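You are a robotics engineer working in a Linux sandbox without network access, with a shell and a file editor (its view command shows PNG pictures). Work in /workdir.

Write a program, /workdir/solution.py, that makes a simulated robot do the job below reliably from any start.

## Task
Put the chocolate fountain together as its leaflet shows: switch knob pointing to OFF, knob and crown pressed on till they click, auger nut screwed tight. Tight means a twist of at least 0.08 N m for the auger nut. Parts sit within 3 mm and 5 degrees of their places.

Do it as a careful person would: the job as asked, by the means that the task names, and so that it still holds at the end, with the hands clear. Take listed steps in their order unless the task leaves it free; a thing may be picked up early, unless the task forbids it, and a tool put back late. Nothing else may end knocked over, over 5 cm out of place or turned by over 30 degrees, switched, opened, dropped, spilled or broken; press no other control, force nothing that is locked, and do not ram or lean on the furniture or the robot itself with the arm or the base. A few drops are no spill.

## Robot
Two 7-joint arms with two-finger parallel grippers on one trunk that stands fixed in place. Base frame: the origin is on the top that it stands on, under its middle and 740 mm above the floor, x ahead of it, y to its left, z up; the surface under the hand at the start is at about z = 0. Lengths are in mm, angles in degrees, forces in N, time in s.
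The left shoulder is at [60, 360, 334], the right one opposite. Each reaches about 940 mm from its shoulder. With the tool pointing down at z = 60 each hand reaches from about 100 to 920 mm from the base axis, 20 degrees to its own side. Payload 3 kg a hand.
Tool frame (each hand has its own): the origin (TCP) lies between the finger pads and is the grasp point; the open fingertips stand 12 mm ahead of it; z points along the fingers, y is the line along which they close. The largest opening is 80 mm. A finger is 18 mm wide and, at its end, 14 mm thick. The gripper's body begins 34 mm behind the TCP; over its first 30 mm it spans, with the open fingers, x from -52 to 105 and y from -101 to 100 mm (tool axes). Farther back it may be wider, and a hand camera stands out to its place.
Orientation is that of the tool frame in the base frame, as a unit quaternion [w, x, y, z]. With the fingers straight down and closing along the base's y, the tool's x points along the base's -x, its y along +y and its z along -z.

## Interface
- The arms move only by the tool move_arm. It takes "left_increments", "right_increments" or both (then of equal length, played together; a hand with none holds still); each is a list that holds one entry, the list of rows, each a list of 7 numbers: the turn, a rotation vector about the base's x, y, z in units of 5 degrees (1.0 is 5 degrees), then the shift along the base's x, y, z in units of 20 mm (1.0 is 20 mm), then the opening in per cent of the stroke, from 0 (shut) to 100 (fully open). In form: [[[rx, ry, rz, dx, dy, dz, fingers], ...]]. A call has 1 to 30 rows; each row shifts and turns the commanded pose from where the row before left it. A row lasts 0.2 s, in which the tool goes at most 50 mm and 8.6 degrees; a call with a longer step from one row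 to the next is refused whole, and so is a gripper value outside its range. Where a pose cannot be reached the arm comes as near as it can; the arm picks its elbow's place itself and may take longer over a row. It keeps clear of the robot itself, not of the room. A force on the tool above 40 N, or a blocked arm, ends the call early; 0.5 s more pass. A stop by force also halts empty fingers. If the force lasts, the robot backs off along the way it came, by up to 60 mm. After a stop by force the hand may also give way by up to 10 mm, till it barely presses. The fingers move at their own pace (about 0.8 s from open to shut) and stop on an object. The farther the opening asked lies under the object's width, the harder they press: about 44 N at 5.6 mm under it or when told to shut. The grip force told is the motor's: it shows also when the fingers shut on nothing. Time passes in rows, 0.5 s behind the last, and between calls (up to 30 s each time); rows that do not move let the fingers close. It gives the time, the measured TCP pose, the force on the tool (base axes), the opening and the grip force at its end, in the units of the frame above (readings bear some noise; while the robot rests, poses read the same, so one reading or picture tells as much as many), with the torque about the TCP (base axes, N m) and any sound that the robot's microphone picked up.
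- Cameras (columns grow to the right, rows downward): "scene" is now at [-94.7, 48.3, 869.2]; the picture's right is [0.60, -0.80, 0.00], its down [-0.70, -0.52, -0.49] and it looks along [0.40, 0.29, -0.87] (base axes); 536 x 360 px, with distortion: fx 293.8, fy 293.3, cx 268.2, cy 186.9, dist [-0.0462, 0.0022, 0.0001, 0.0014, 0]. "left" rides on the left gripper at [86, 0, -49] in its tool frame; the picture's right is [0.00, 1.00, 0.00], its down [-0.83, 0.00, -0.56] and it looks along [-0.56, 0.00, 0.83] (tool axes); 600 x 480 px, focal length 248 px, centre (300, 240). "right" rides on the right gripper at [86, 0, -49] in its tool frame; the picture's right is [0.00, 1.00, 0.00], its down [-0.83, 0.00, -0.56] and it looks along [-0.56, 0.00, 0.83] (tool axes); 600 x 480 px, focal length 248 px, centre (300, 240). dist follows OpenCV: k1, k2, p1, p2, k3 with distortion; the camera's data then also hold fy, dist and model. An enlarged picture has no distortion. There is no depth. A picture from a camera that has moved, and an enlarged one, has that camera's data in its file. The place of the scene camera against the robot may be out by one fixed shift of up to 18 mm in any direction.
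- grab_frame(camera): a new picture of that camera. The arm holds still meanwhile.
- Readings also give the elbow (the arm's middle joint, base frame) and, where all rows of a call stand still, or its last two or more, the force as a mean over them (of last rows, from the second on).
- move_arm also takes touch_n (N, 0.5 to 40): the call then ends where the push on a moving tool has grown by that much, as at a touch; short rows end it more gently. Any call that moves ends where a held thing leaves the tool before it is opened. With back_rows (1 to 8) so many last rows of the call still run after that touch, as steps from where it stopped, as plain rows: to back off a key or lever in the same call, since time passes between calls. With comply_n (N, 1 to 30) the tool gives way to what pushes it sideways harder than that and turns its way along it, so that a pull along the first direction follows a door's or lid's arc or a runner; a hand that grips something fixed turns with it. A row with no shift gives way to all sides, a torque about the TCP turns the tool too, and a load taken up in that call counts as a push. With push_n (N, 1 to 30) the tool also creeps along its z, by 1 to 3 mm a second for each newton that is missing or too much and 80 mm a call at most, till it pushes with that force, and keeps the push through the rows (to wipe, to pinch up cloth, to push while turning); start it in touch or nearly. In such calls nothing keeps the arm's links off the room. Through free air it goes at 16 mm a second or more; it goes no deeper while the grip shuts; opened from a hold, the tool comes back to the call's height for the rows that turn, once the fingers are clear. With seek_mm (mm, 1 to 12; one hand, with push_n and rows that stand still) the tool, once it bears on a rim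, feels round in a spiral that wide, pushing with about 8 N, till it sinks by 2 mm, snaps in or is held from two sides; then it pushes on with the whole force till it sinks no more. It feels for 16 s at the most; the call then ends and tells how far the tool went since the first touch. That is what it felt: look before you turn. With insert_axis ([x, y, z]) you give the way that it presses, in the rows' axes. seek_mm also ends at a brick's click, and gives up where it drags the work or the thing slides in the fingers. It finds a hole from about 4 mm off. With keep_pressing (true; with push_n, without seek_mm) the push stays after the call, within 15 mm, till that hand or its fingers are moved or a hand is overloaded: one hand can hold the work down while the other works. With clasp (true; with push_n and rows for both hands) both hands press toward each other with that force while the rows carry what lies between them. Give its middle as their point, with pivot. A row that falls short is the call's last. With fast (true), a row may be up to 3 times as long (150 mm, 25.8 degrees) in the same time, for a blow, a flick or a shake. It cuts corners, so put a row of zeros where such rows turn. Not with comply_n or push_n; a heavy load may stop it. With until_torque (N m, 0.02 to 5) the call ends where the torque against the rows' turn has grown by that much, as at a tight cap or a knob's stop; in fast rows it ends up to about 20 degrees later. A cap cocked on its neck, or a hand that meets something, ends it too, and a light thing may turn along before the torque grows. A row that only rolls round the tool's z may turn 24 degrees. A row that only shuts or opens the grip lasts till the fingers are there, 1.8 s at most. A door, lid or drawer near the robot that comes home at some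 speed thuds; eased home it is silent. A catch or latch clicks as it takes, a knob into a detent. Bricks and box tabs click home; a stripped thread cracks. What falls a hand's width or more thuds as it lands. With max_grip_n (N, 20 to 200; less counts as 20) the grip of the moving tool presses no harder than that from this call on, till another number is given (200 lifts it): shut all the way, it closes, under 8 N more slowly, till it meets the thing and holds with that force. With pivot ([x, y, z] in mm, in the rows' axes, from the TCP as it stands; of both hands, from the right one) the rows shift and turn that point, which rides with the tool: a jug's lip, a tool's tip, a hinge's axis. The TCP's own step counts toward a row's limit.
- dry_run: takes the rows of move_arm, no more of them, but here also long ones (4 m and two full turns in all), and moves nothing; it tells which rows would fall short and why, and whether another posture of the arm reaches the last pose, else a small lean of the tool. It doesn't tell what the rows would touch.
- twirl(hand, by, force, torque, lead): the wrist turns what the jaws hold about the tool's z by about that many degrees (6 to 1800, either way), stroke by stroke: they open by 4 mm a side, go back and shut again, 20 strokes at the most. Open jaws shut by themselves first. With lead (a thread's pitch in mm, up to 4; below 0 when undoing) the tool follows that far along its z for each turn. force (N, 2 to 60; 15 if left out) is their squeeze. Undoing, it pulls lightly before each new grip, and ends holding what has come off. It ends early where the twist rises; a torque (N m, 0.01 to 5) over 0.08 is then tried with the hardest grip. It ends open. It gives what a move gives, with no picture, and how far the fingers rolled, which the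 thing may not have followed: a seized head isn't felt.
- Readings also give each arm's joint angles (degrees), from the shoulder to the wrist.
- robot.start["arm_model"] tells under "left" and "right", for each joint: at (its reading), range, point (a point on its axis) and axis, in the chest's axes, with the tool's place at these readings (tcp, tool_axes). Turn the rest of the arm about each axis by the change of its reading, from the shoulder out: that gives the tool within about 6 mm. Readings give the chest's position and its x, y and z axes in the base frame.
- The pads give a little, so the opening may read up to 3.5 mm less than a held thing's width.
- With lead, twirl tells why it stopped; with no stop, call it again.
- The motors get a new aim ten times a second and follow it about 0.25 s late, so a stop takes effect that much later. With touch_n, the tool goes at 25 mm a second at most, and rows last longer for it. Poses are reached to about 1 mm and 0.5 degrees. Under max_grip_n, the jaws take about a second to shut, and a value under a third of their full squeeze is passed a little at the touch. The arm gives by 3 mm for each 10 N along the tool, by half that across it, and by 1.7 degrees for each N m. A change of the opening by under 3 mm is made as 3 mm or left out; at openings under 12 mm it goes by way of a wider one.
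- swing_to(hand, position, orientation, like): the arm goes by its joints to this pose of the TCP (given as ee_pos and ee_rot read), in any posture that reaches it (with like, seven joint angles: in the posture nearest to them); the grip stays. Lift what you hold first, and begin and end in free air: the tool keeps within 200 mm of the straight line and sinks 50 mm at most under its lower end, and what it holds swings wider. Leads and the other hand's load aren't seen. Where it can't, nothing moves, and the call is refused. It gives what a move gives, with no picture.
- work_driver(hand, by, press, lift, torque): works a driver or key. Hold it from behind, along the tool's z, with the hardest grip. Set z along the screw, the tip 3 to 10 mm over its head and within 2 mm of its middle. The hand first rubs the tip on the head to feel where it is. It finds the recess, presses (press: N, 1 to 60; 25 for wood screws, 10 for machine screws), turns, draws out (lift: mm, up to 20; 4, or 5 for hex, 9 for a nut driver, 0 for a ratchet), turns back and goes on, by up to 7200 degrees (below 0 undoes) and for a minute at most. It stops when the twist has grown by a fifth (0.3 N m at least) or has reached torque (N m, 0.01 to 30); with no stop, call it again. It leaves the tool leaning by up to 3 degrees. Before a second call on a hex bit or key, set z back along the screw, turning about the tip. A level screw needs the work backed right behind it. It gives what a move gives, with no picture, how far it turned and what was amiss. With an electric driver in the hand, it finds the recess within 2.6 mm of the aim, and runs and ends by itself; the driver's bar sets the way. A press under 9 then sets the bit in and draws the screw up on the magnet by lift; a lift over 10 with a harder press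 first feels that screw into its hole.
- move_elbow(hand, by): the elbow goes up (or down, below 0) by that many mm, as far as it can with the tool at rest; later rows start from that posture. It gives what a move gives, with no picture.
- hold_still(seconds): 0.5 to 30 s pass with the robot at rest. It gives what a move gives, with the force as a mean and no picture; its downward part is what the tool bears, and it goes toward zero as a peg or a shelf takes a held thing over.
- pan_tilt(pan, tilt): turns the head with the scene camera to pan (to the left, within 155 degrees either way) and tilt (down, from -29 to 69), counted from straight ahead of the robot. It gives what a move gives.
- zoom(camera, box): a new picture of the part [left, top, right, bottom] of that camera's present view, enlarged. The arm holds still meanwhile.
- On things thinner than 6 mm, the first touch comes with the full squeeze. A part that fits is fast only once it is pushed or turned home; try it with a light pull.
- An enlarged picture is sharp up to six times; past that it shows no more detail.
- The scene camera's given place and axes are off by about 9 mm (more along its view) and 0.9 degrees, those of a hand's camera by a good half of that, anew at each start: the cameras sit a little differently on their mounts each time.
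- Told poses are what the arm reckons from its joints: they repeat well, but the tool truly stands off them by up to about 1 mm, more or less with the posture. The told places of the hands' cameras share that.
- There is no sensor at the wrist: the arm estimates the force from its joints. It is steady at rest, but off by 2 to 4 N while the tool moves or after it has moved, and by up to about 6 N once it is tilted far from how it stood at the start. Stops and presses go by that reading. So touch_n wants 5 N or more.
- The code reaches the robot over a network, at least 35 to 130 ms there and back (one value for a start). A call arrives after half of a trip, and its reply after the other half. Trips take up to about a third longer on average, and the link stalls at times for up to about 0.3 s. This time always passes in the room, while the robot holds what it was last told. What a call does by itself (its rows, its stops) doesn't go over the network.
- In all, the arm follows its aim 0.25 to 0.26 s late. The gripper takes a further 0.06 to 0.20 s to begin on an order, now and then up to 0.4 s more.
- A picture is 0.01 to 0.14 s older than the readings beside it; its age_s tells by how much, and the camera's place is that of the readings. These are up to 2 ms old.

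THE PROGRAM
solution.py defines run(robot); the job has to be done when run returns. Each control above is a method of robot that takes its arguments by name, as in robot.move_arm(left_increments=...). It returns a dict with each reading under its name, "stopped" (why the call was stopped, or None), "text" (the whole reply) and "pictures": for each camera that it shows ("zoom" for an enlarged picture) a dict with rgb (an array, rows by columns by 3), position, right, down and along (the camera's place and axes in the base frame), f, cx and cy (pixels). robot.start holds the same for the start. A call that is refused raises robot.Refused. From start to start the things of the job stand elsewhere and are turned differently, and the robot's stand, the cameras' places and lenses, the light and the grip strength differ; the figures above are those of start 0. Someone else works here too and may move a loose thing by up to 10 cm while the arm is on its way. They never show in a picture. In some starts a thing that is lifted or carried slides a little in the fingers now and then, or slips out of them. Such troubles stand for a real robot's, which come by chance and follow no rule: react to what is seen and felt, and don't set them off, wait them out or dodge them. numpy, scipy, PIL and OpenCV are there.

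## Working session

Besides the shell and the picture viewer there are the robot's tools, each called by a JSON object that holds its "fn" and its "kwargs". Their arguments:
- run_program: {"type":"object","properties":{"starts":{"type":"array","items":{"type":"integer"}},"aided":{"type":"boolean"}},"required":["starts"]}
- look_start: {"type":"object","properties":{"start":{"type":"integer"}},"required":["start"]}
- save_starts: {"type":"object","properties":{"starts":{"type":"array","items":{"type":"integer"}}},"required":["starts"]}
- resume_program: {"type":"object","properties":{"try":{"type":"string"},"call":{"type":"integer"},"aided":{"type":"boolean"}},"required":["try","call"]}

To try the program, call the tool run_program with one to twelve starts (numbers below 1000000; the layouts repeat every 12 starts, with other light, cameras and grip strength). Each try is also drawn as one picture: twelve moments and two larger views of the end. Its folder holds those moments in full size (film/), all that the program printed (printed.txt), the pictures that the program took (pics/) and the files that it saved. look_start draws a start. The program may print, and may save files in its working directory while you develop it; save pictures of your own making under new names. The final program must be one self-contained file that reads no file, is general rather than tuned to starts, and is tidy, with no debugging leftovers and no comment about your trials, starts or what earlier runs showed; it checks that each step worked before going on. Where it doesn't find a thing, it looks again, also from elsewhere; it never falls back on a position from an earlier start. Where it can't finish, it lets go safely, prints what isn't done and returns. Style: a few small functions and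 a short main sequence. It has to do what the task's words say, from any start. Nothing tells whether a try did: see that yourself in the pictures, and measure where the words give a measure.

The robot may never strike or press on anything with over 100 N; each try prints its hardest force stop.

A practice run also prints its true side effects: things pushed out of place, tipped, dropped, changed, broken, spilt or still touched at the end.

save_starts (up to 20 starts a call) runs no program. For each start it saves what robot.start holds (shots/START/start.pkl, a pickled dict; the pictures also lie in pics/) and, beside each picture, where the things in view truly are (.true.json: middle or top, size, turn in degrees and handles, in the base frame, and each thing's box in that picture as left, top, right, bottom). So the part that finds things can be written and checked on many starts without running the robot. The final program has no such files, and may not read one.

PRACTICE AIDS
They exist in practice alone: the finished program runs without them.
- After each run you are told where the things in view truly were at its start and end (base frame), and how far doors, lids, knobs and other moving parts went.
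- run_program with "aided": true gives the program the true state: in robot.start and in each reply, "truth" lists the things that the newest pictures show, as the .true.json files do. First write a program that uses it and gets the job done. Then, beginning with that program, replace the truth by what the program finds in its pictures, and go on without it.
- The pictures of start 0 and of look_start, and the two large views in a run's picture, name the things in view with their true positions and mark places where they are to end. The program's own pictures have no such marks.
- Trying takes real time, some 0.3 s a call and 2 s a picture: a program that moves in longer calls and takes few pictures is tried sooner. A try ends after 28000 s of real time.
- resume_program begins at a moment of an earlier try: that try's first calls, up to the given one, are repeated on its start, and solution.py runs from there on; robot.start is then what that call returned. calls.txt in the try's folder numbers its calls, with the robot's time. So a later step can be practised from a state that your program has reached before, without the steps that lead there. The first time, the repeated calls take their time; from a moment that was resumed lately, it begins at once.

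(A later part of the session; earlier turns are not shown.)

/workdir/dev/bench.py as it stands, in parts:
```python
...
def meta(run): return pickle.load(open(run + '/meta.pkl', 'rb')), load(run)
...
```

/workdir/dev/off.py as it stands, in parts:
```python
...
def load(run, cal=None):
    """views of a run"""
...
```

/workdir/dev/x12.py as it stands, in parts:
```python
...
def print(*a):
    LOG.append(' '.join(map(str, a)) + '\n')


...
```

```bash
cd /workdir; cat runs/052_start122/log.txt | awk '/checkpoint crown_done/{f=1} f' | head -60 | cut -c1-230
```

```text
=== checkpoint crown_done after call 829 t=1740.0
TRUE auger nut [70.0, 469.0, 12.0] [0.0, 24.0] yaw -12.0 tilt 180
   survey: {'base': [385, 466], 'auger nut': [73, 470]} missing []
[843] t=1759.7 reach [ 73. 473.  63.] lean 55 q [-17.  19. -56. 167.  22.  61. -17.] plan-q [-66. -10.  56.   1. -21.  -3.  17.] err 0.6/0.2 (3.0s)
[844] t=1759.7 fit#268 auger nut at [ 69.36 468.97  -3.06] yaw 0.0 tilt 0.0 moved [-3.17 -0.77 -3.06] [0. 0. 0.] share 0.81 (0.1s)
Trouble: the fingers did not close on the auger nut.
TRUE auger nut [71.0, 470.0, 12.0] [0.0, 24.0] yaw -12.0 tilt 180
[865] t=1792.5 any_way_up auger nut from [208.  94.  12.] middle [213.8   81.85  11.62] axis [0.93 0.   0.36] tilt 69 share 0.38 (7s)
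TRUE auger nut [71.0, 470.0, 12.0] [0.0, 24.0] yaw -12.0 tilt 180
[871] t=1810.1 any_way_up auger nut from [216. 134.  52.] middle [215.6  120.92  42.1 ] axis [ 0.94 -0.   -0.35] tilt 111 share 0.20 (8s)
TRUE auger nut [71.0, 470.0, 12.0] [0.0, 24.0] yaw -12.0 tilt 180
[879] t=1838.3 any_way_up auger nut from [220. 150.  92.] middle [224.74 133.72  76.69] axis [-0.89 -0.    0.46] tilt 63 share 0.09 (9s)
TRUE auger nut [71.0, 470.0, 12.0] [0.0, 24.0] yaw -12.0 tilt 180
[887] t=1867.0 any_way_up auger nut from [300. 118.  36.] middle [291.5  125.5   18.78] axis [-0.18 -0.91  0.37] tilt 68 share 0.37 (7s)
TRUE auger nut [71.0, 470.0, 12.0] [0.0, 24.0] yaw -12.0 tilt 180
[894] t=1888.5 any_way_up auger nut from [304.  82.  12.] middle [292.4   71.31  10.49] axis [-0.05 -0.15  0.99] tilt 9 share 0.35 (9s)
TRUE auger nut [71.0, 470.0, 12.0] [0.0, 24.0] yaw -12.0 tilt 180
TRUE auger nut [71.0, 470.0, 12.0] [0.0, 24.0] yaw -12.0 tilt 180
   survey: {'base': [385, 466], 'auger nut': [74, 470]} missing []
[907] t=1915.1 reach [ 74. 474.  63.] lean 55 q [-20.  18. -54. 167.  20.  61. -16.] plan-q [-64.  -9.  54.   0. -19.  -3.  16.] err 0.4/0.2 (3.3s)
[908] t=1915.1 fit#275 auger nut at [ 70.66 469.48  -3.01] yaw 0.0 tilt 0.0 moved [-3.2  -0.95 -3.01] [0. 0. 0.] share 0.82 (0.1s)
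Trouble: the fingers did not close on the auger nut.
TRUE auger nut [72.0, 471.0, 12.0] [0.0, 24.0] yaw -12.0 tilt 180
[929] t=1948.3 any_way_up auger nut from [216.  62.  20.] middle [219.42  68.04   9.26] axis [0.04 0.05 1.  ] tilt 4 share 0.45 (11s)
TRUE auger nut [72.0, 471.0, 12.0] [0.0, 24.0] yaw -12.0 tilt 180
[937] t=1979.4 any_way_up auger nut from [220.  94.  52.] middle [219.86 108.96  41.27] axis [-0.9  -0.    0.44] tilt 64 share 0.18 (13s)
TRUE auger nut [72.0, 471.0, 12.0] [0.0, 24.0] yaw -12.0 tilt 180
[945] t=2011.8 any_way_up auger nut from [220. 130.  84.] middle [233.58 126.81  68.47] axis [-0.89  0.    0.45] tilt 63 share 0.23 (14s)
TRUE auger nut [72.0, 471.0, 12.0] [0.0, 24.0] yaw -12.0 tilt 180
[952] t=2040.3 any_way_up auger nut from [436. 542. 124.] middle [420.98 540.41 109.77] axis [ 0.46  0.76 -0.47] tilt 118 share 0.35 (17s)
TRUE auger nut [72.0, 471.0, 12.0] [0.0, 24.0] yaw -12.0 tilt 180
[960] t=2076.7 any_way_up auger nut from [364. 490.  92.] middle [358.22 500.74  82.48] axis [ 0.62 -0.71  0.32] tilt 71 share 0.25 (8s)
TRUE auger nut [72.0, 471.0, 12.0] [0.0, 24.0] yaw -12.0 tilt 180
TRUE auger nut [72.0, 471.0, 12.0] [0.0, 24.0] yaw -12.0 tilt 180
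   survey: {'base': [385, 466], 'auger nut': [428, 554]} missing []
Trouble: the left arm cannot reach the place.
TRUE auger nut [72.0, 471.0, 12.0] [0.0, 24.0] yaw -12.0 tilt 180
[993] t=2129.5 any_way_up auger nut from [428.  554.   11.5] middle [408.24 543.98  15.89] axis [-0.38 -0.86  0.35] tilt 70 share 0.43 (10s)
TRUE auger nut [72.0, 471.0, 12.0] [0.0, 24.0] yaw -12.0 tilt 180
[1001] t=2158.8 any_way_up auger nut from [212.  78.  28.] middle [218.11  68.9   14.19] axis [0.49 0.16 0.86] tilt 31 share 0.43 (10s)
TRUE auger nut [72.0, 471.0, 12.0] [0.0, 24.0] yaw -12.0 tilt 180
[1009] t=2188.4 any_way_up auger nut from [216. 110.  60.] middle [219.49 117.6   42.2 ] axis [-0.91 -0.    0.41] tilt 66 share 0.23 (12s)
TRUE auger nut [72.0, 471.0, 12.0] [0.0, 24.0] yaw -12.0 tilt 180
[1017] t=2220.1 any_way_up auger nut from [220. 142.  92.] middle [225.25 127.06  82.93] axis [-0.9   0.    0.43] tilt 65 share 0.13 (11s)
TRUE auger nut [72.0, 471.0, 12.0] [0.0, 24.0] yaw -12.0 tilt 180
[1024] t=2244.5 any_way_up auger nut from [292.  62.  20.] middle [291.83  69.18  11.07] axis [-0.02  0.    1.  ] tilt 1 share 0.45 (15s)
TRUE auger nut [72.0, 471.0, 12.0] [0.0, 24.0] yaw -12.0 tilt 180
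[1030] t=2269.8 any_way_up auger nut from [296.  94.  52.] middle [291.25  79.02  50.14] axis [ 0.93 -0.    0.36] tilt 69 share 0.23 (12s)
TRUE auger nut [72.0, 471.0, 12.0] [0.0, 24.0] yaw -12.0 tilt 180
TRUE auger nut [72.0, 471.0, 12.0] [0.0, 24.0] yaw -12.0 tilt 180
   survey: {'base': [385, 466], 'auger nut': [74, 470]} missing []
[1043] t=2303.1 reach [ 75. 473.  63.] lean 55 q [  26.  -21. -121.  167.  -24.   62.   20.] plan-q [-109.   30.  121.    1.   24.   -4.  -20.] err 0.6/0.1 (4.4s)
[1044] t=2303.1 fit#288 auger nut at [ 71.94 470.77  -2.77] yaw 0.0 tilt 0.0 moved [-2.18  1.   -2.77] [0. 0. 0.] share 0.82 (0.1s)
Trouble: the fingers did not close on the auger nut.
TRUE auger nut [72.0, 472.0, 12.0] [0.0, 24.0] yaw -12.0 tilt 180
[1066] t=2339.3 any_way_up auger nut from [328. 462.  12.] middle [309.78 460.22  23.46] axis [-0.14  0.46  0.88] tilt 29 share -0.35 (6s)
TRUE auger nut [72.0, 472.0, 12.0] [0.0, 24.0] yaw -12.0 tilt 180
[1074] t=2366.8 any_way_up auger nut from [284.  54.  12.] middle [290.61  69.48  16.22] axis [-0.28  0.42  0.86] tilt 30 share 0.40 (11s)
TRUE auger nut [72.0, 472.0, 12.0] [0.0, 24.0] yaw -12.0 tilt 180
[1080] t=2388.0 any_way_up auger nut from [240.  54.  12.] middle [243.27  47.61  22.81] axis [-0.   -0.85  0.53] tilt 58 share 0.51 (11s)
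```

```bash
cd /workdir; python3 - <<'E'
import pickle
m=pickle.load(open('runs/052_start122/meta.pkl','rb'))
last={}
for e in m['meta']:
    t=e['truth'] or []
    for th in (t['things'] if isinstance(t,dict) else t):
        if th['name'] in('auger nut',):
            k=(tuple(round(c/5) for c in th['centre']),round(th['tilt']/5))
            if last.get(th['name'])!=k:
                print(e['n'],th['name'],th['centre'],th['tilt']); last[th['name']]=k
E
python3 dev/rec.py 052_start122 | cut -c1-200 | head -60
```

```text
6 auger nut [172.0, 499.0, 12.0] 0
301 auger nut [70.0, 469.0, 12.0] 180
1117 auger nut [73.0, 473.0, 12.0] 180
== 052_start122
DROP auger @390,489,118 TRUE auger 369,462,81 tilt 95 -.29 awu(369,462,75 t89 0.61) -.30 awu(370,462,81 t95 0.74) TRUE auger 206,816,12 tilt 90 awu(206,816,11 t90 0.80) TRUE auger 384,466,133 tilt 0 O
DROP tower @334,516,170 TRUE tower 222,517,32 tilt 98 awu(223,520,23 t98 0.75) T:MET tower. awu(222,520,24 t98 0.72) TRUE tower 100,772,32 tilt 98 awu(102,773,24 t98 0.71) -.37 awu(102,773,24 t98 0.75
DROP large tier @421,307,108 TRUE large 412,310,13 tilt 0 awu(413,310,13 t0 0.98) TRUE large 385,467,108 tilt 0 OK
DROP medium tier @255,395,144 TRUE medium 245,353,13 tilt 0 awu(246,353,12 t0 0.95) TRUE medium 385,467,135 tilt 0 OK
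DROP small tier @358,381,203 TRUE small 347,336,12 tilt 0 awu(347,336,11 t0 0.95) TRUE small 384,466,159 tilt 0 OK
DROP crown @457,403,201 TRUE crown 468,324,9 tilt 180 awu(469,325,8 t180 0.81) T:MET crown. awu(469,325,9 t180 0.81) TRUE crown 216,749,9 tilt 180 awu(216,750,9 t180 0.85) TRUE crown 221,750,9 tilt 18
 T:fingers did not close on the auger nut. TRUE auger 71,470,12 tilt 180 -.38 -.20 -.09 -.37 -.35 T:fingers did not close on the auger nut. -.45 -.18 -.23 -.35 -.25 T:REACH. -.43 -.43 -.23 -.13 -.45 -
```

```bash
cd /workdir; cat runs/052_start122/log.txt | tail -22 | cut -c1-230; tail -30 runs/052_start122/calls.txt | cut -c1-200
```

```text
   survey: {'base': [385, 466], 'auger nut': [74, 471]} missing []
[1107] t=2467.4 reach [ 75. 476.  63.] lean 55 q [-24.  16. -51. 167.  18.  60. -14.] plan-q [-59.  -7.  51.   1. -17.  -2.  14.] err 0.3/0.2 (2.1s)
[1108] t=2467.4 fit#295 auger nut at [ 71.77 471.61  -3.03] yaw 0.0 tilt 0.0 moved [-2.71  0.52 -3.03] [0. 0. 0.] share 0.84 (0.1s)
Trouble: the fingers did not close on the auger nut.
TRUE auger nut [73.0, 473.0, 12.0] [0.0, 24.0] yaw -12.0 tilt 180
[1129] t=2500.9 any_way_up auger nut from [224.  62.  20.] middle [220.09  69.31  14.35] axis [0.56 0.32 0.76] tilt 40 share 0.43 (15s)
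TRUE auger nut [73.0, 473.0, 12.0] [0.0, 24.0] yaw -12.0 tilt 180
[1137] t=2536.5 any_way_up auger nut from [272.  54.  12.] middle [283.19  48.    10.89] axis [-0.56 -0.11  0.82] tilt 35 share 0.41 (12s)
TRUE auger nut [73.0, 473.0, 12.0] [0.0, 24.0] yaw -12.0 tilt 180
[1143] t=2558.8 any_way_up auger nut from [280.  82.  44.] middle [275.12  70.11  46.69] axis [-0.   -0.78  0.62] tilt 52 share 0.21 (13s)
TRUE auger nut [73.0, 473.0, 12.0] [0.0, 24.0] yaw -12.0 tilt 180
[1150] t=2585.5 any_way_up auger nut from [232.  90.  52.] middle [248.99  86.12  62.83] axis [ 0.    0.81 -0.59] tilt 126 share 0.16 (13s)
TRUE auger nut [73.0, 473.0, 12.0] [0.0, 24.0] yaw -12.0 tilt 180
[1158] t=2616.6 any_way_up auger nut from [272. 146.  12.] middle [262.31 147.54   9.74] axis [-0.    0.86  0.5 ] tilt 60 share 0.40 (11s)
TRUE auger nut [73.0, 473.0, 12.0] [0.0, 24.0] yaw -12.0 tilt 180
TRUE auger nut [73.0, 473.0, 12.0] [0.0, 24.0] yaw -12.0 tilt 180
   survey: {'base': [385, 466], 'auger nut': [77, 473]} missing []
[1171] t=2648.8 reach [ 78. 477.  63.] lean 55 q [-10.  24. -60. 166.  28.  64. -22.] plan-q [-71. -15.  59.   1. -26.  -6.  21.] err 0.2/0.1 (3.8s)
[1172] t=2648.8 fit#302 auger nut at [ 73.06 473.13  -3.04] yaw 0.0 tilt 0.0 moved [-4.28 -0.12 -3.04] [0. 0. 0.] share 0.80 (0.1s)
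Trouble: the fingers did not close on the auger nut.
Not done: auger nut
t 2657.6 calls 1177
1148 2580.6 s dry_run
1149 2585.5 s move_arm
1150 2585.7 s zoom
1151 2598.8 s dry_run
1152 2605.4 s move_arm
1153 2606.5 s move_arm
1154 2606.6 s zoom
1155 2607.1 s dry_run
1156 2613.7 s move_arm
1157 2616.6 s move_arm
1158 2616.7 s zoom
1159 2628.4 s dry_run
1160 2631.6 s move_arm
1161 2631.8 s grab_frame
1162 2632.2 s dry_run
1163 2634.6 s move_arm
1164 2634.7 s grab_frame
1165 2635.1 s dry_run
1166 2638.9 s move_arm
1167 2639.0 s grab_frame
1168 2642.5 s move_arm
1169 2643.6 s move_arm
1170 2643.9 s dry_run
1171 2648.8 s move_arm
1172 2649.0 s zoom
1173 2650.1 s move_arm
1174 2652.3 s move_arm
1175 2653.4 s move_arm
1176 2653.6 s dry_run
1177 2657.6 s move_arm
```

```bash
cd /workdir; python3 - <<'E'
import pickle
for r in ('052_start118','052_start120'):
    print(r)
    m=pickle.load(open(f'runs/{r}/meta.pkl','rb'))
    last={}
    for e in m['meta']:
        t=e['truth'] or []
        for th in (t['things'] if isinstance(t,dict) else t):
            if th['name'] in('tower','steel basin','fountain base'):
                k=(th['centre'],th['yaw'],th['tilt'])
                o=last.get(th['name'])
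                if o is None or max(abs(a-b) for a,b in zip(o[0],k[0]))>1.5 or abs(o[1]-k[1])>3 or abs(o[2]-k[2])>2:
                    print('  ',e['n'],th['name'],*k); last[th['name']]=k
E
grep -n "INJECTED\|Trouble\|checkpoint" runs/052_start120/log.txt | cut -c1-160; echo; grep -n "INJECTED\|Trouble\|checkpoint" runs/052_start118/log.txt | cut -c1-160
```

```text
052_start118
   6 fountain base [355.0, 476.0, 40.0] -85.0 0
   6 steel basin [382.0, 703.0, 22.0] -72.0 0
   6 tower [234.0, 812.0, 65.0] -17.0 0
   109 steel basin [381.0, 703.0, 86.0] -72.0 0
   113 steel basin [382.0, 480.0, 115.0] -85.0 0
   121 steel basin [383.0, 479.0, 74.0] -85.0 0
   178 tower [234.0, 812.0, 115.0] -17.0 0
   181 tower [444.0, 470.0, 302.0] -85.0 0
   183 tower [391.0, 480.0, 278.0] -85.0 0
   192 tower [391.0, 480.0, 120.0] -85.0 0
   244 tower [389.0, 468.0, 171.0] -87.0 9
   254 tower [393.0, 483.0, 120.0] -65.0 0
   282 tower [389.0, 483.0, 120.0] -70.0 0
   291 steel basin [383.0, 478.0, 74.0] -89.0 0
   291 tower [390.0, 481.0, 120.0] -69.0 0
052_start120
   6 fountain base [335.0, 466.0, 40.0] -92.0 0
   6 steel basin [385.0, 690.0, 22.0] -65.0 0
   6 tower [236.0, 808.0, 65.0] -31.0 0
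   144 steel basin [385.0, 690.0, 87.0] -65.0 0
   152 steel basin [408.0, 612.0, 22.0] -79.0 0
   181 steel basin [407.0, 612.0, 86.0] -79.0 0
   185 steel basin [363.0, 465.0, 115.0] -92.0 0
   190 steel basin [363.0, 465.0, 74.0] -92.0 0
   285 tower [236.0, 808.0, 114.0] -31.0 0
   293 tower [438.0, 652.0, 19.0] -147.0 98
   316 tower [439.0, 652.0, 68.0] -145.0 96
   324 tower [365.0, 636.0, 19.0] -154.0 98
   354 tower [364.0, 636.0, 68.0] -155.0 97
   364 tower [221.0, 767.0, 22.0] -117.0 98
   387 tower [220.0, 768.0, 71.0] -117.0 97
   397 tower [174.0, 763.0, 65.0] -121.0 0
   405 tower [174.0, 762.0, 114.0] -121.0 0
   408 tower [382.0, 412.0, 303.0] -91.0 0
   410 tower [372.0, 465.0, 277.0] -91.0 0
   416 tower [372.0, 466.0, 120.0] -91.0 0
   536 steel basin [363.0, 466.0, 74.0] -87.0 0
   536 tower [372.0, 466.0, 120.0] -87.0 0
   564 steel basin [363.0, 466.0, 74.0] -83.0 0
   564 tower [372.0, 467.0, 120.0] -83.0 0
19:=== checkpoint switch_knob_held after call 66 t=108.3
22:INJECTED drop of switch knob at row 7: part near [142. 671. 101.] heard None
23:Trouble: the switch knob slipped out of the fingers.
33:=== checkpoint switch_knob_held after call 99 t=174.1
45:=== checkpoint switch_knob_done after call 118 t=197.5
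54:=== checkpoint basin_held after call 143 t=229.3
57:INJECTED drop of basin at row 4: part near [362. 466. 118.] heard None
58:Trouble: the basin slipped out of the fingers.
70:=== checkpoint basin_held after call 180 t=305.0
80:=== checkpoint basin_done after call 190 t=317.1
87:=== checkpoint auger_held after call 211 t=348.1
91:INJECTED drop of auger at row 8: part near [332. 565. 103.] heard thud
92:Trouble: the auger slipped out of the fingers.
104:=== checkpoint auger_held after call 252 t=455.4
115:=== checkpoint auger_done after call 263 t=466.5
122:=== checkpoint tower_held after call 284 t=495.2
125:INJECTED drop of tower at row 4: part near [382. 649. 123.] heard None
126:Trouble: the tower slipped out of the fingers.
136:Trouble: the tower slipped out of the fingers.
162:=== checkpoint tower_held after call 404 t=808.4
173:=== checkpoint tower_done after call 416 t=831.7
178:=== checkpoint large_tier_held after call 434 t=858.2
181:INJECTED drop of large tier at row 9: part near [393. 438. 225.] heard None
182:Trouble: the large tier slipped out of the fingers.
201:Trouble: the large tier slipped out of the fingers.
208:Trouble: the fingers did not close on the large tier.
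215:Trouble: the fingers did not close on the large tier.
222:Trouble: the fingers did not close on the large tier.
229:Trouble: the fingers did not close on the large tier.

19:=== checkpoint switch_knob_held after call 65 t=105.1
31:=== checkpoint switch_knob_done after call 83 t=125.8
40:=== checkpoint basin_held after call 108 t=158.2
50:=== checkpoint basin_done after call 121 t=173.9
57:=== checkpoint auger_held after call 142 t=203.5
68:=== checkpoint auger_done after call 156 t=218.4
75:=== checkpoint tower_held after call 177 t=246.8
86:=== checkpoint tower_done after call 192 t=272.8
91:=== checkpoint large_tier_held after call 210 t=298.7
94:INJECTED drop of large tier at row 10: part near [414. 545. 238.] heard None
95:Trouble: the large tier slipped out of the fingers.
126:Trouble: the large tier slipped out of the fingers.
142:=== checkpoint large_tier_done after call 337 t=655.7
151:=== checkpoint medium_tier_held after call 370 t=728.9
155:INJECTED drop of medium tier at row 5: part near [430. 565. 171.] heard thud
156:Trouble: the medium tier slipped out of the fingers.
164:=== checkpoint medium_tier_held after call 400 t=791.1
175:=== checkpoint medium_tier_done after call 411 t=806.2
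180:=== checkpoint small_tier_held after call 429 t=830.2
183:INJECTED drop of small tier at row 1: part near [381. 255.  82.] heard None
184:Trouble: the small tier slipped out of the fingers.
192:=== checkpoint small_tier_held after call 459 t=889.5
203:=== checkpoint small_tier_done after call 473 t=907.6
208:=== checkpoint crown_held after call 491 t=931.9
212:INJECTED drop of crown at row 9: part near [415. 481. 238.] heard thud
213:Trouble: the crown slipped out of the fingers.
219:Trouble: the left arm cannot reach the place.
225:Trouble: the left arm cannot reach the place.
231:Trouble: the left arm cannot reach the place.
237:Trouble: the left arm cannot reach the place.
243:Trouble: the left arm cannot reach the place.
```

```bash
cd /workdir; sed -n 91,142p runs/052_start118/log.txt | cut -c1-220
```

```text
=== checkpoint large_tier_held after call 210 t=298.7
[211] t=298.7 fit#91 large tier HELD at [399.37 310.24  33.52] yaw 0.9 tilt 0.2 moved [-0.68 -0.04  0.18] [ 0.03 -0.12  0.92] share 0.94 (0.5s)
[211] t=298.7 fit#92 large tier HELD at [399.37 310.24  33.52] yaw -0.0 tilt 0.1 moved [-0.67 -0.04  0.17] [ 0.02 -0.15 -0.  ] share 0.94 (0.2s)
INJECTED drop of large tier at row 10: part near [414. 545. 238.] heard None
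Trouble: the large tier slipped out of the fingers.
TRUE large tier [417.0, 532.0, 106.0] [29.0, 182.0] yaw -13.0 tilt 124
[232] t=332.6 any_way_up large tier from [404. 530. 100.] middle [416.66 533.07 105.14] axis [ 0.45  0.7  -0.56] tilt 124 share 0.89 (57s)
TRUE large tier [417.0, 532.0, 106.0] [29.0, 182.0] yaw -13.0 tilt 124
TRUE large tier [417.0, 532.0, 106.0] [29.0, 182.0] yaw -13.0 tilt 124
   survey: {'base': [383, 480], 'large tier': [411, 524]} missing []
[238] t=363.3 reach [477. 511. 168.] lean 24 q [-34.  10.  14. 130.  -5.  65. 103.] plan-q [ 14.  -0. -14.   0.   2.  -0.  -2.] err 0.4/0.3 (3.1s)
[240] t=366.9 move_arm stopped=stopped in row 9 (left hand): TOUCH z=[459.4, 506.8, 126.7] F=[0.0, -0.3, 0.9] gap=15.0 {}
[244] t=370.8 fit#99 large tier at [408.24 527.   164.59] yaw -123.1 tilt 124.0 moved [-3.23  2.13  3.6 ] [1.97 3.33 2.25] share 0.67 (0.2s)
[244] t=370.8 fit#100 large tier at [410.28 530.84 170.97] yaw -132.6 tilt 126.6 moved [-1.2   5.97  9.98] [ 2.05  8.49 -1.73] share 0.79 (0.1s)
[246] t=380.1 reach [ 48. 784. 107.] lean 58 q [ -99.   35.    5.  107.    3.   95. -108.] plan-q [ 5.  0. -5. -0.  2.  1. -2.] err 0.2/0.3 (14.6s)
[248] t=383.5 move_arm stopped=stopped in row 4 (left hand): TOUCH z=[48.1, 784.4, 76.3] F=[0.2, -0.7, 1.4] gap=4.8 {}
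TRUE large tier [103.0, 730.0, 13.0] [0.0, 26.0] yaw -84.0 tilt 180
[267] t=416.6 any_way_up large tier from [101.76 768.04  54.15] middle [102.48 730.35  13.03] axis [-0. -0. -1.] tilt 180 share 0.92 (17s)
TRUE large tier [103.0, 730.0, 13.0] [0.0, 26.0] yaw -84.0 tilt 180
TRUE large tier [103.0, 730.0, 13.0] [0.0, 26.0] yaw -84.0 tilt 180
   survey: {'base': [383, 480], 'large tier': [103, 730]} missing []
[272] t=441.2 reach [147. 754.  56.] lean 38 q [-85.  27.   6. 127.  -1.  64.   4.] plan-q [ 8. -0. -7.  0.  4. -0. -3.] err 0.5/0.1 (4.5s)
[277] t=447.8 fit#108 large tier at [102.04 740.44  65.56] yaw -1.9 tilt 174.8 moved [-0.08  8.45  2.06] [-4.38 -3.97 -3.56] share 0.21 (0.4s)
[277] t=447.8 fit#109 large tier at [101.92 740.25  63.63] yaw 2.0 tilt 173.1 moved [-0.21  8.25  0.13] [-6.83  0.42  0.56] share 0.21 (0.2s)
[278] t=447.8 fit#110 large tier HELD at [109.33 730.75  37.66] yaw -15.1 tilt 10.0 moved [  6.67  -5.47 -14.99] [ 8.35 -6.75  3.96] share 0.34 (0.2s)
[278] t=447.8 fit#111 large tier HELD at [106.96 735.23  32.77] yaw -12.1 tilt 12.4 moved [  4.61   0.97 -19.5 ] [ 13.22 -13.44   8.15] share 0.43 (0.2s)
[278] t=447.8 fit#112 large tier HELD at [106.43 736.64  59.15] yaw -15.0 tilt 52.9 moved [4.38 4.35 6.56] [-12.59   1.97   0.17] share 0.32 (0.2s)
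[278] t=447.8 fit#113 large tier HELD at [103.9  730.66  58.8 ] yaw -18.0 tilt 69.6 moved [2.09 0.12 5.23] [-7.86  7.9  -4.93] share 0.46 (0.2s)
[278] t=447.8 fit#114 large tier HELD at [101.27 719.8   42.74] yaw -8.0 tilt 78.6 moved [ -0.37  -9.43 -12.35] [ 1.05 -4.03  2.91] share 0.27 (0.2s)
[278] t=447.8 fit#115 large tier HELD at [100.57 731.58  52.79] yaw -8.8 tilt 92.5 moved [-1.    3.06 -4.18] [ 7.69 -0.25 -0.67] share 0.30 (0.2s)
[278] t=447.8 fit#121 large tier HELD at [106.65 736.71  43.95] yaw -13.4 tilt 25.7 moved [ 3.71 -1.21 -9.73] [ 4.58 -6.85  4.64] share 0.27 (0.2s)
[281] t=461.1 reach [382. 117. 354.] lean 82 q [ -40.  -10.   45.  142.   71.  107. -141.] plan-q [ 65.   3. -63.   1.  -4.  -8.   3.] err 0.3/0.2 (17.7s)
[282] t=461.1 fit#122 large tier at [414.58  92.35 355.66] yaw 142.1 tilt 63.5 moved [-4.46 -8.36  6.12] [-0.79 -7.59 -2.96] share 0.28 (0.2s)
[282] t=461.1 fit#123 large tier at [411.86  92.21 348.77] yaw 139.7 tilt 57.5 moved [-7.17 -8.49 -0.77] [-1.82  1.74 -4.68] share 0.25 (0.1s)
[285] t=469.0 move_arm stopped=stopped in row 22 (left hand): the held thing left the tool z=[302.0, 576.3, 228.0] F=[-0.4, -0.6, 0.4] gap=0.0 {}
Trouble: the large tier slipped out of the fingers.
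TRUE large tier [382.0, 475.0, 169.0] [99.0, 239.0] yaw -174.0 tilt 46
[304] t=500.8 any_way_up large tier from [436. 534.  28.] middle [469.88 510.74  45.48] axis [-0.94 -0.   -0.33] tilt 110 share 0.68 (24s)
TRUE large tier [383.0, 477.0, 108.0] [95.0, 121.0] yaw -159.0 tilt 0
[312] t=538.5 any_way_up large tier from [376. 490. 116.] middle [382.7  477.39 108.36] axis [0. 0. 1.] tilt 0 share 0.71 (41s)
TRUE large tier [383.0, 477.0, 108.0] [95.0, 121.0] yaw -159.0 tilt 0
[320] t=578.3 any_way_up large tier from [352. 474. 228.] middle [386.51 469.37 205.81] axis [-0.91  0.01 -0.42] tilt 115 share 0.55 (25s)
TRUE large tier [383.0, 477.0, 108.0] [95.0, 121.0] yaw -159.0 tilt 0
[328] t=615.7 any_way_up large tier from [432. 418.  44.] middle [472.93 471.9  100.16] axis [ 0.92 -0.    0.38] tilt 67 share 0.63 (40s)
TRUE large tier [383.0, 477.0, 108.0] [95.0, 121.0] yaw -159.0 tilt 0
[336] t=655.7 any_way_up large tier from [456. 310.  12.] middle [506.48 293.97  81.52] axis [ 0.11  0.62 -0.78] tilt 141 share 0.23 (43s)
TRUE large tier [383.0, 477.0, 108.0] [95.0, 121.0] yaw -159.0 tilt 0
TRUE large tier [383.0, 477.0, 108.0] [95.0, 121.0] yaw -159.0 tilt 0
   survey: {'base': [383, 480], 'large tier': [383, 477]} missing []
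[337] t=655.7 fit#144 large tier at [382.23 481.15  94.  ] yaw -120.8 tilt 0.3 moved [-0.51  0.99 -1.  ] [ 0.29  0.13 -0.  ] share 1.00 (0.1s)
TRUE large tier [383.0, 477.0, 108.0] [95.0, 121.0] yaw -159.0 tilt 0
=== checkpoint large_tier_done after call 337 t=655.7
```

```bash
cd /workdir; sed -n 178,216p runs/052_start120/log.txt | cut -c1-220
```

```text
=== checkpoint large_tier_held after call 434 t=858.2
[435] t=858.2 fit#164 large tier HELD at [400.5  311.46  33.3 ] yaw -0.5 tilt 0.4 moved [0.36 0.96 0.48] [-0.07 -0.35 -0.51] share 0.85 (0.8s)
[435] t=858.2 fit#165 large tier HELD at [400.51 311.47  33.32] yaw 0.0 tilt 0.4 moved [0.36 0.97 0.5 ] [-0.06 -0.36 -0.04] share 0.85 (0.5s)
INJECTED drop of large tier at row 9: part near [393. 438. 225.] heard None
Trouble: the large tier slipped out of the fingers.
TRUE large tier [425.0, 271.0, 13.0] [0.0, 26.0] yaw 144.0 tilt 180
[456] t=892.7 any_way_up large tier from [423.9  271.05  13.  ] middle [426.   271.96  12.62] axis [-0.01 -0.01 -1.  ] tilt 179 share 0.92 (36s)
TRUE large tier [425.0, 271.0, 13.0] [0.0, 26.0] yaw 144.0 tilt 180
TRUE large tier [425.0, 271.0, 13.0] [0.0, 26.0] yaw 144.0 tilt 180
   survey: {'base': [362, 466], 'large tier': [426, 272]} missing []
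[462] t=924.5 reach [404. 230.  60.] lean 30 q [-28.  28.  51. 141. -44.  59.   2.] plan-q [ 50. -11. -47.   2.  22. -11. -16.] err 0.4/0.1 (5.7s)
[467] t=930.8 fit#173 large tier at [431.65 264.63  66.18] yaw 173.3 tilt 174.0 moved [ 3.39 -8.08  2.62] [ 3.15  5.83 -6.43] share 0.37 (0.3s)
[467] t=930.8 fit#174 large tier at [430.9  266.44  65.52] yaw -178.6 tilt 176.1 moved [ 2.64 -6.28  1.96] [1.42 4.27 1.76] share 0.35 (0.1s)
[468] t=930.8 fit#175 large tier HELD at [425.12 273.03  32.07] yaw -110.2 tilt 10.0 moved [ -4.72   2.64 -20.92] [-1.88 10.89  5.92] share 0.33 (0.3s)
[468] t=930.8 fit#176 large tier HELD at [433.4  265.29  54.68] yaw -120.5 tilt 22.1 moved [ 4.54 -6.71  1.86] [ 3.85 -3.17 -2.68] share 0.36 (0.2s)
[468] t=930.8 fit#177 large tier HELD at [426.04 272.62  54.37] yaw -116.3 tilt 34.8 moved [-1.85 -0.94  1.06] [-11.52   5.8    6.32] share 0.51 (0.2s)
[468] t=930.8 fit#178 large tier HELD at [422.68 281.57  43.5 ] yaw -134.0 tilt 68.4 moved [ -4.39   6.7  -10.9 ] [5.84 6.97 1.77] share 0.34 (0.1s)
[468] t=930.8 fit#179 large tier HELD at [426.16 273.83  53.67] yaw -137.0 tilt 74.5 moved [-0.31 -1.96 -2.29] [-6.99  1.27  2.65] share 0.23 (0.2s)
[468] t=930.8 fit#185 large tier HELD at [424.56 273.24  42.6 ] yaw -116.3 tilt 17.9 moved [ -6.17   4.32 -11.19] [0.87 3.19 1.32] share 0.28 (0.1s)
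[470] t=941.1 reach [311. 121. 384.] lean 103 q [-74.  52.  90. 141.  40.  93. -67.] plan-q [ 106.  -49. -112.   -5.   21.   37.  -27.] err 0.4/0.1 (8.3s)
[471] t=941.1 fit#186 large tier at [323.44  93.48 355.35] yaw 133.7 tilt 53.6 moved [ 3.68 -7.46  5.32] [-6.24  2.    2.37] share 0.31 (0.5s)
[471] t=941.1 fit#187 large tier at [313.    95.16 352.32] yaw 139.4 tilt 57.6 moved [-6.77 -5.79  2.29] [-0.71  4.1   7.13] share 0.33 (0.2s)
[474] t=952.2 move_arm stopped=stopped in row 23 (left hand): the held thing left the tool z=[282.3, 578.9, 187.3] F=[1.5, 2.2, 0.7] gap=0.0 {}
Trouble: the large tier slipped out of the fingers.
TRUE large tier [303.0, 468.0, 101.0] [21.0, 181.0] yaw -58.0 tilt 118
[493] t=985.7 any_way_up large tier from [316. 474.  68.] middle [303.34 466.94 100.14] axis [-0.88  0.04 -0.47] tilt 118 share 0.81 (31s)
TRUE large tier [303.0, 468.0, 101.0] [21.0, 181.0] yaw -58.0 tilt 118
TRUE large tier [303.0, 468.0, 101.0] [21.0, 181.0] yaw -58.0 tilt 118
   survey: {'base': [362, 466], 'large tier': [315, 466]} missing []
[499] t=1016.2 reach [305. 541. 159.] lean 69 q [-87.  22.  35. 133.  14.  93.  13.] plan-q [ 45.  -3. -45.  -1.   9.   5. -11.] err 0.5/0.1 (4.4s)
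Trouble: the fingers did not close on the large tier.
TRUE large tier [303.0, 465.0, 100.0] [21.0, 180.0] yaw -54.0 tilt 119
[521] t=1051.6 any_way_up large tier from [303.34 466.94 100.14] middle [303.86 465.    99.03] axis [-0.88 -0.   -0.48] tilt 119 share 0.88 (62s)
TRUE large tier [303.0, 465.0, 100.0] [21.0, 180.0] yaw -54.0 tilt 119
TRUE large tier [303.0, 465.0, 100.0] [21.0, 180.0] yaw -54.0 tilt 119
   survey: {'base': [362, 466], 'large tier': [315, 465]} missing []
[527] t=1083.5 reach [301. 539. 158.] lean 69 q [-90.  21.  36. 135.  16.  91.  13.] plan-q [ 48.  -3. -47.  -1.   9.   5. -11.] err 0.6/0.1 (2.6s)
Trouble: the fingers did not close on the large tier.
TRUE large tier [303.0, 462.0, 101.0] [22.0, 179.0] yaw -50.0 tilt 119
```

```bash
cd /workdir/dev; cat show.py | head -50; export OMP_NUM_THREADS=1 OPENBLAS_NUM_THREADS=1; ls ../runs/052_start118/pics | sed -n 1,5p; grep -n "^27[2-9] \|^28[0-5] " ../runs/052_start118/calls.txt
```

```text
"""python3 dev/show.py RUN out.png cols scale fit#... : overlays of fits"""
from off import *
BY = {p.name: p for p in vars(P).values() if isinstance(p, P.Part)}
def getfit(run, i):
    M = pickle.load(open(run + '/meta.pkl', 'rb')); f = M['fits'][i]; m = load(run)[f['k']]
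    v = view(m); v.camera = f['camera']; v.tool = f['tool']
    return v, BY[f['part']], f, {BY[k]: x for k, x in f['scene'].items()}
if __name__ == '__main__':
    run = glob.glob('/workdir/runs/' + sys.argv[1] + '*')[0]; ims = []
    for a in sys.argv[5:]:
        v, part, f, scene = getfit(run, int(a.rstrip('r')))
        ims.append(draw(v, [] if a.endswith('r') else [(part, f['out'], [*part.edges, *part.marks])], scene, float(sys.argv[4])))
    sheet(ims, '/workdir/v/' + sys.argv[2], int(sys.argv[3]))
000_left.json
000_left.png
000_right.json
000_right.png
000_scene.json
272:272 441.2 s move_arm
273:273 441.9 s move_arm
274:274 444.5 s move_arm
275:275 446.0 s move_arm
276:276 447.8 s move_arm
277:277 447.9 s zoom
278:278 448.4 s grab_frame
279:279 453.0 s dry_run
280:280 459.7 s move_arm
281:281 461.1 s move_arm
282:282 461.2 s zoom
283:283 461.7 s grab_frame
284:284 464.2 s dry_run
285:285 469.0 s move_arm
```

```bash
cd /workdir/dev; export OMP_NUM_THREADS=1 OPENBLAS_NUM_THREADS=1; python3 show.py 052_start118 a.png 2 1.0 108r 110r 122r 124r; python3 show.py 052_start120 b.png 2 1.0 173r 175r 186r 188r; python3 - <<'E'
import pickle
for r,ns in (('052_start118',(277,278,282,283)),('052_start120',(467,468,471,472))):
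    m=pickle.load(open(f'/workdir/runs/{r}/meta.pkl','rb'))
    for e in m['meta']:
        if e['n'] in ns:
            t=e['truth'] or []
            for th in (t['things'] if isinstance(t,dict) else t):
                if th['name']=='large tier': print(r,e['n'],e['gap'],th['centre'],th['tilt'],th['yaw'],th['foot_top_z'])
E
```

```text
052_start118 277 {'left': 13.9, 'right': 79.9} [104.0, 733.0, 23.0] 153 -89.0 [-22.0, 69.0]
052_start118 278 {'left': 13.9, 'right': 79.9} [104.0, 733.0, 23.0] 153 -89.0 [-22.0, 69.0]
052_start118 282 {'left': 3.4, 'right': 79.9} [388.0, 56.0, 371.0] 76 -168.0 [308.0, 434.0]
052_start118 283 {'left': 3.4, 'right': 79.9} [388.0, 57.0, 371.0] 76 -168.0 [308.0, 434.0]
052_start120 467 {'left': 11.2, 'right': 80.1} [432.0, 271.0, 23.0] 155 138.0 [-25.0, 70.0]
052_start120 468 {'left': 11.2, 'right': 80.1} [432.0, 271.0, 23.0] 155 138.0 [-25.0, 70.0]
052_start120 471 {'left': 3.7, 'right': 80.1} [303.0, 60.0, 384.0] 22 153.0 [342.0, 427.0]
052_start120 472 {'left': 3.7, 'right': 80.1} [303.0, 60.0, 384.0] 22 153.0 [341.0, 427.0]
```

View /workdir/v/a.png

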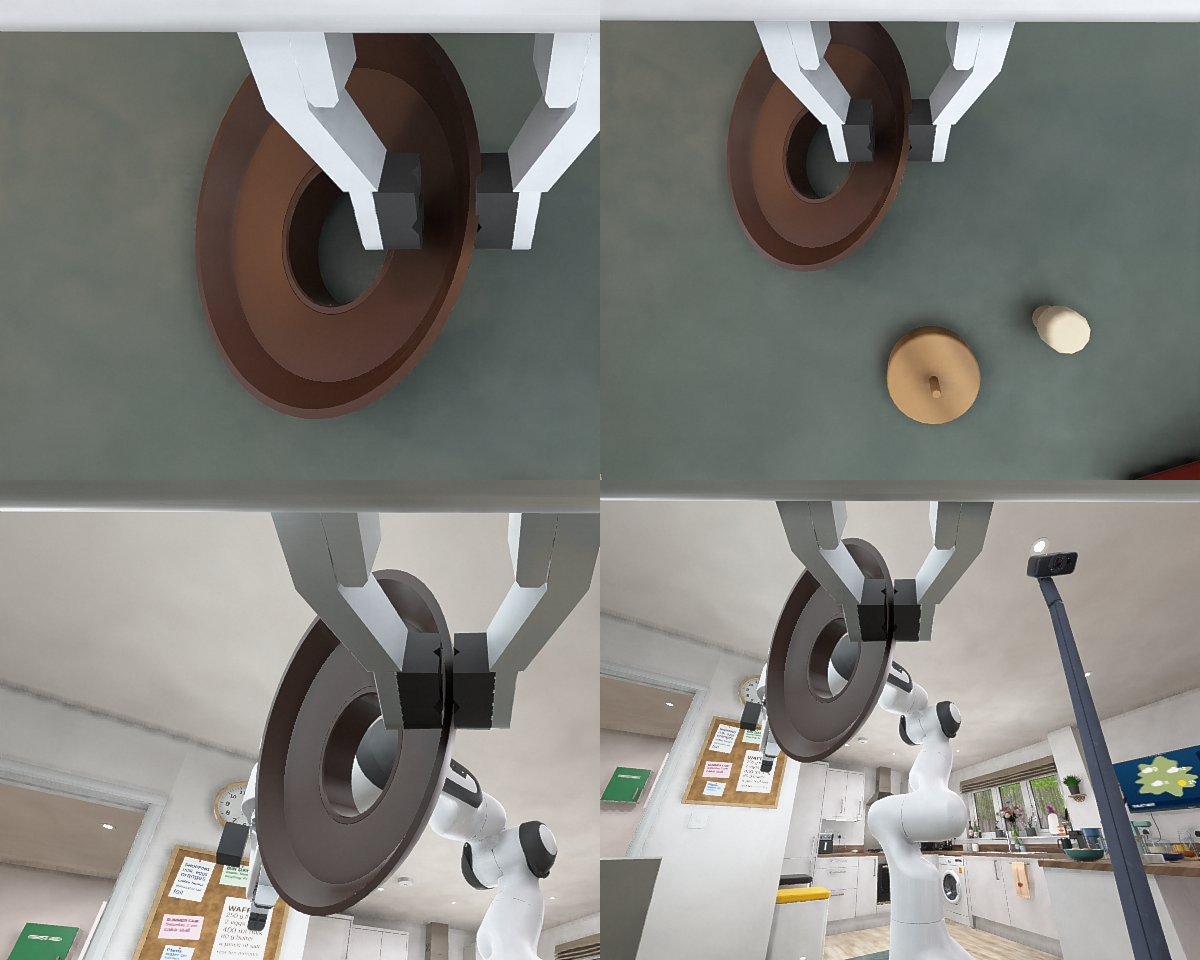

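```bash
cd /workdir; for r in $(grep -l "TRUE .* tier .*tilt 1[78]" runs/*/log.txt); do echo "## $r"; python3 dev/rec.py $(basename $(dirname $r)) | grep "tier.*tilt 1[78]\|tilt 1[78].*tier" | cut -c1-520; done 2>&1 | head -70
```

```text
## runs/041_start63/log.txt
DROP large tier @432,531,237 TRUE large 439,594,13 tilt 180 -.15 awu(440,595,13 t180 0.97) T:MET large tier. -.17 awu(441,595,13 t180 0.97) T:MET large tier. -.17 awu(441,596,13 t180 0.97) T:MET large tier. -.16 awu(441,596,13 t180 0.97) T:MET large tier. -.19 awu(442,597,13 t180 0.96) T:MET large tier.
## runs/041_start65/log.txt
DROP large tier @412,537,238 TRUE large 438,600,13 tilt 180 -.25 awu(437,600,13 t180 0.97) T:MET large tier. -.31 awu(437,599,13 t180 0.97) T:MET large tier. -.22 awu(437,600,13 t180 0.96) T:MET large tier. -.32 awu(437,600,13 t180 0.97) T:MET large tier. -.28 awu(436,600,13 t180 0.96) T:MET large tier.
## runs/049_start80/log.txt
DROP medium tier @347,484,250 TRUE medium 327,388,21 tilt 154 awu(327,389,21 t153 0.89) TRUE medium 270,378,13 tilt 180 awu(270,379,12 t179 0.93) T:medium tier HOLD?. T:medium tier HOLD?. T:medium tier HOLD?. T:medium tier HOLD?. T:medium tier HOLD?.
## runs/049_start82/log.txt
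DROP small tier @432,459,218 TRUE small 443,322,12 tilt 180 awu(442,322,12 t180 0.92) T:fingers did not close on the small tier. TRUE small 427,325,12 tilt 180 awu(426,325,12 t180 0.93) T:fingers did not close on the small tier. TRUE small 409,323,12 tilt 180 awu(408,324,12 t180 0.93) T:small tier HOLD?. T:small tier HOLD?. T:small tier HOLD?.
## runs/049_start83/log.txt
DROP small tier @431,470,223 TRUE small 385,296,12 tilt 180 awu(385,297,12 t180 0.92) T:small tier HOLD?. T:small tier HOLD?. T:small tier HOLD?. T:small tier HOLD?. T:small tier HOLD?.
## runs/049_start89/log.txt
DROP medium tier @440,490,239 TRUE medium 452,584,13 tilt 180 awu(452,585,12 t179 0.90) T:REACH. T:REACH. T:REACH. T:REACH. T:REACH.
## runs/049_start90/log.txt
DROP medium tier @440,492,239 TRUE medium 482,489,50 tilt 172 awu(483,489,50 t172 0.87) T:REACH. awu(483,488,50 t173 0.86) T:MET medium tier. awu(483,489,46 t178 0.86) T:REACH. awu(483,489,46 t178 0.87) T:REACH. awu(483,489,46 t178 0.88) TRUE medium 482,489,45 tilt 178 T:REACH.
## runs/052_start118/log.txt
DROP large tier @414,545,238 TRUE large 417,532,106 tilt 124 awu(417,533,105 t124 0.89) TRUE large 103,730,13 tilt 180 awu(102,730,13 t180 0.92) T:large tier SLIP. TRUE large 382,475,169 tilt 46 awu(470,511,45 t110 0.68) TRUE large 383,477,108 tilt 0 awu(383,477,108 t0 0.71) awu(387,469,206 t115 0.55) awu(473,472,100 t67 0.63) -.23 OK
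## runs/052_start120/log.txt
DROP large tier @393,438,225 TRUE large 425,271,13 tilt 180 awu(426,272,13 t179 0.92) T:large tier SLIP. TRUE large 303,468,101 tilt 118 awu(303,467,100 t118 0.81) T:fingers did not close on the large tier. awu(304,465,99 t119 0.88) T:fingers did not close on the large tier. TRUE large 303,462,101 tilt 119 awu(304,462,100 t119 0.88) T:fingers did not close on the large tier. awu(304,460,100 t118 0.88) T:fingers did not close on the large tier.
## runs/052_start121/log.txt
DROP small tier @355,342,127 TRUE small 360,297,12 tilt 0 awu(359,297,12 t0 0.95) T:small tier SLIP. TRUE small 427,223,12 tilt 180 awu(427,223,12 t180 0.92) T:REACH. TRUE small 85,737,12 tilt 180 awu(84,737,12 t180 0.91) T:REACH. TRUE small 341,241,12 tilt 0 awu(340,242,12 t0 0.95) TRUE small 371,480,159 tilt 0 OK
```

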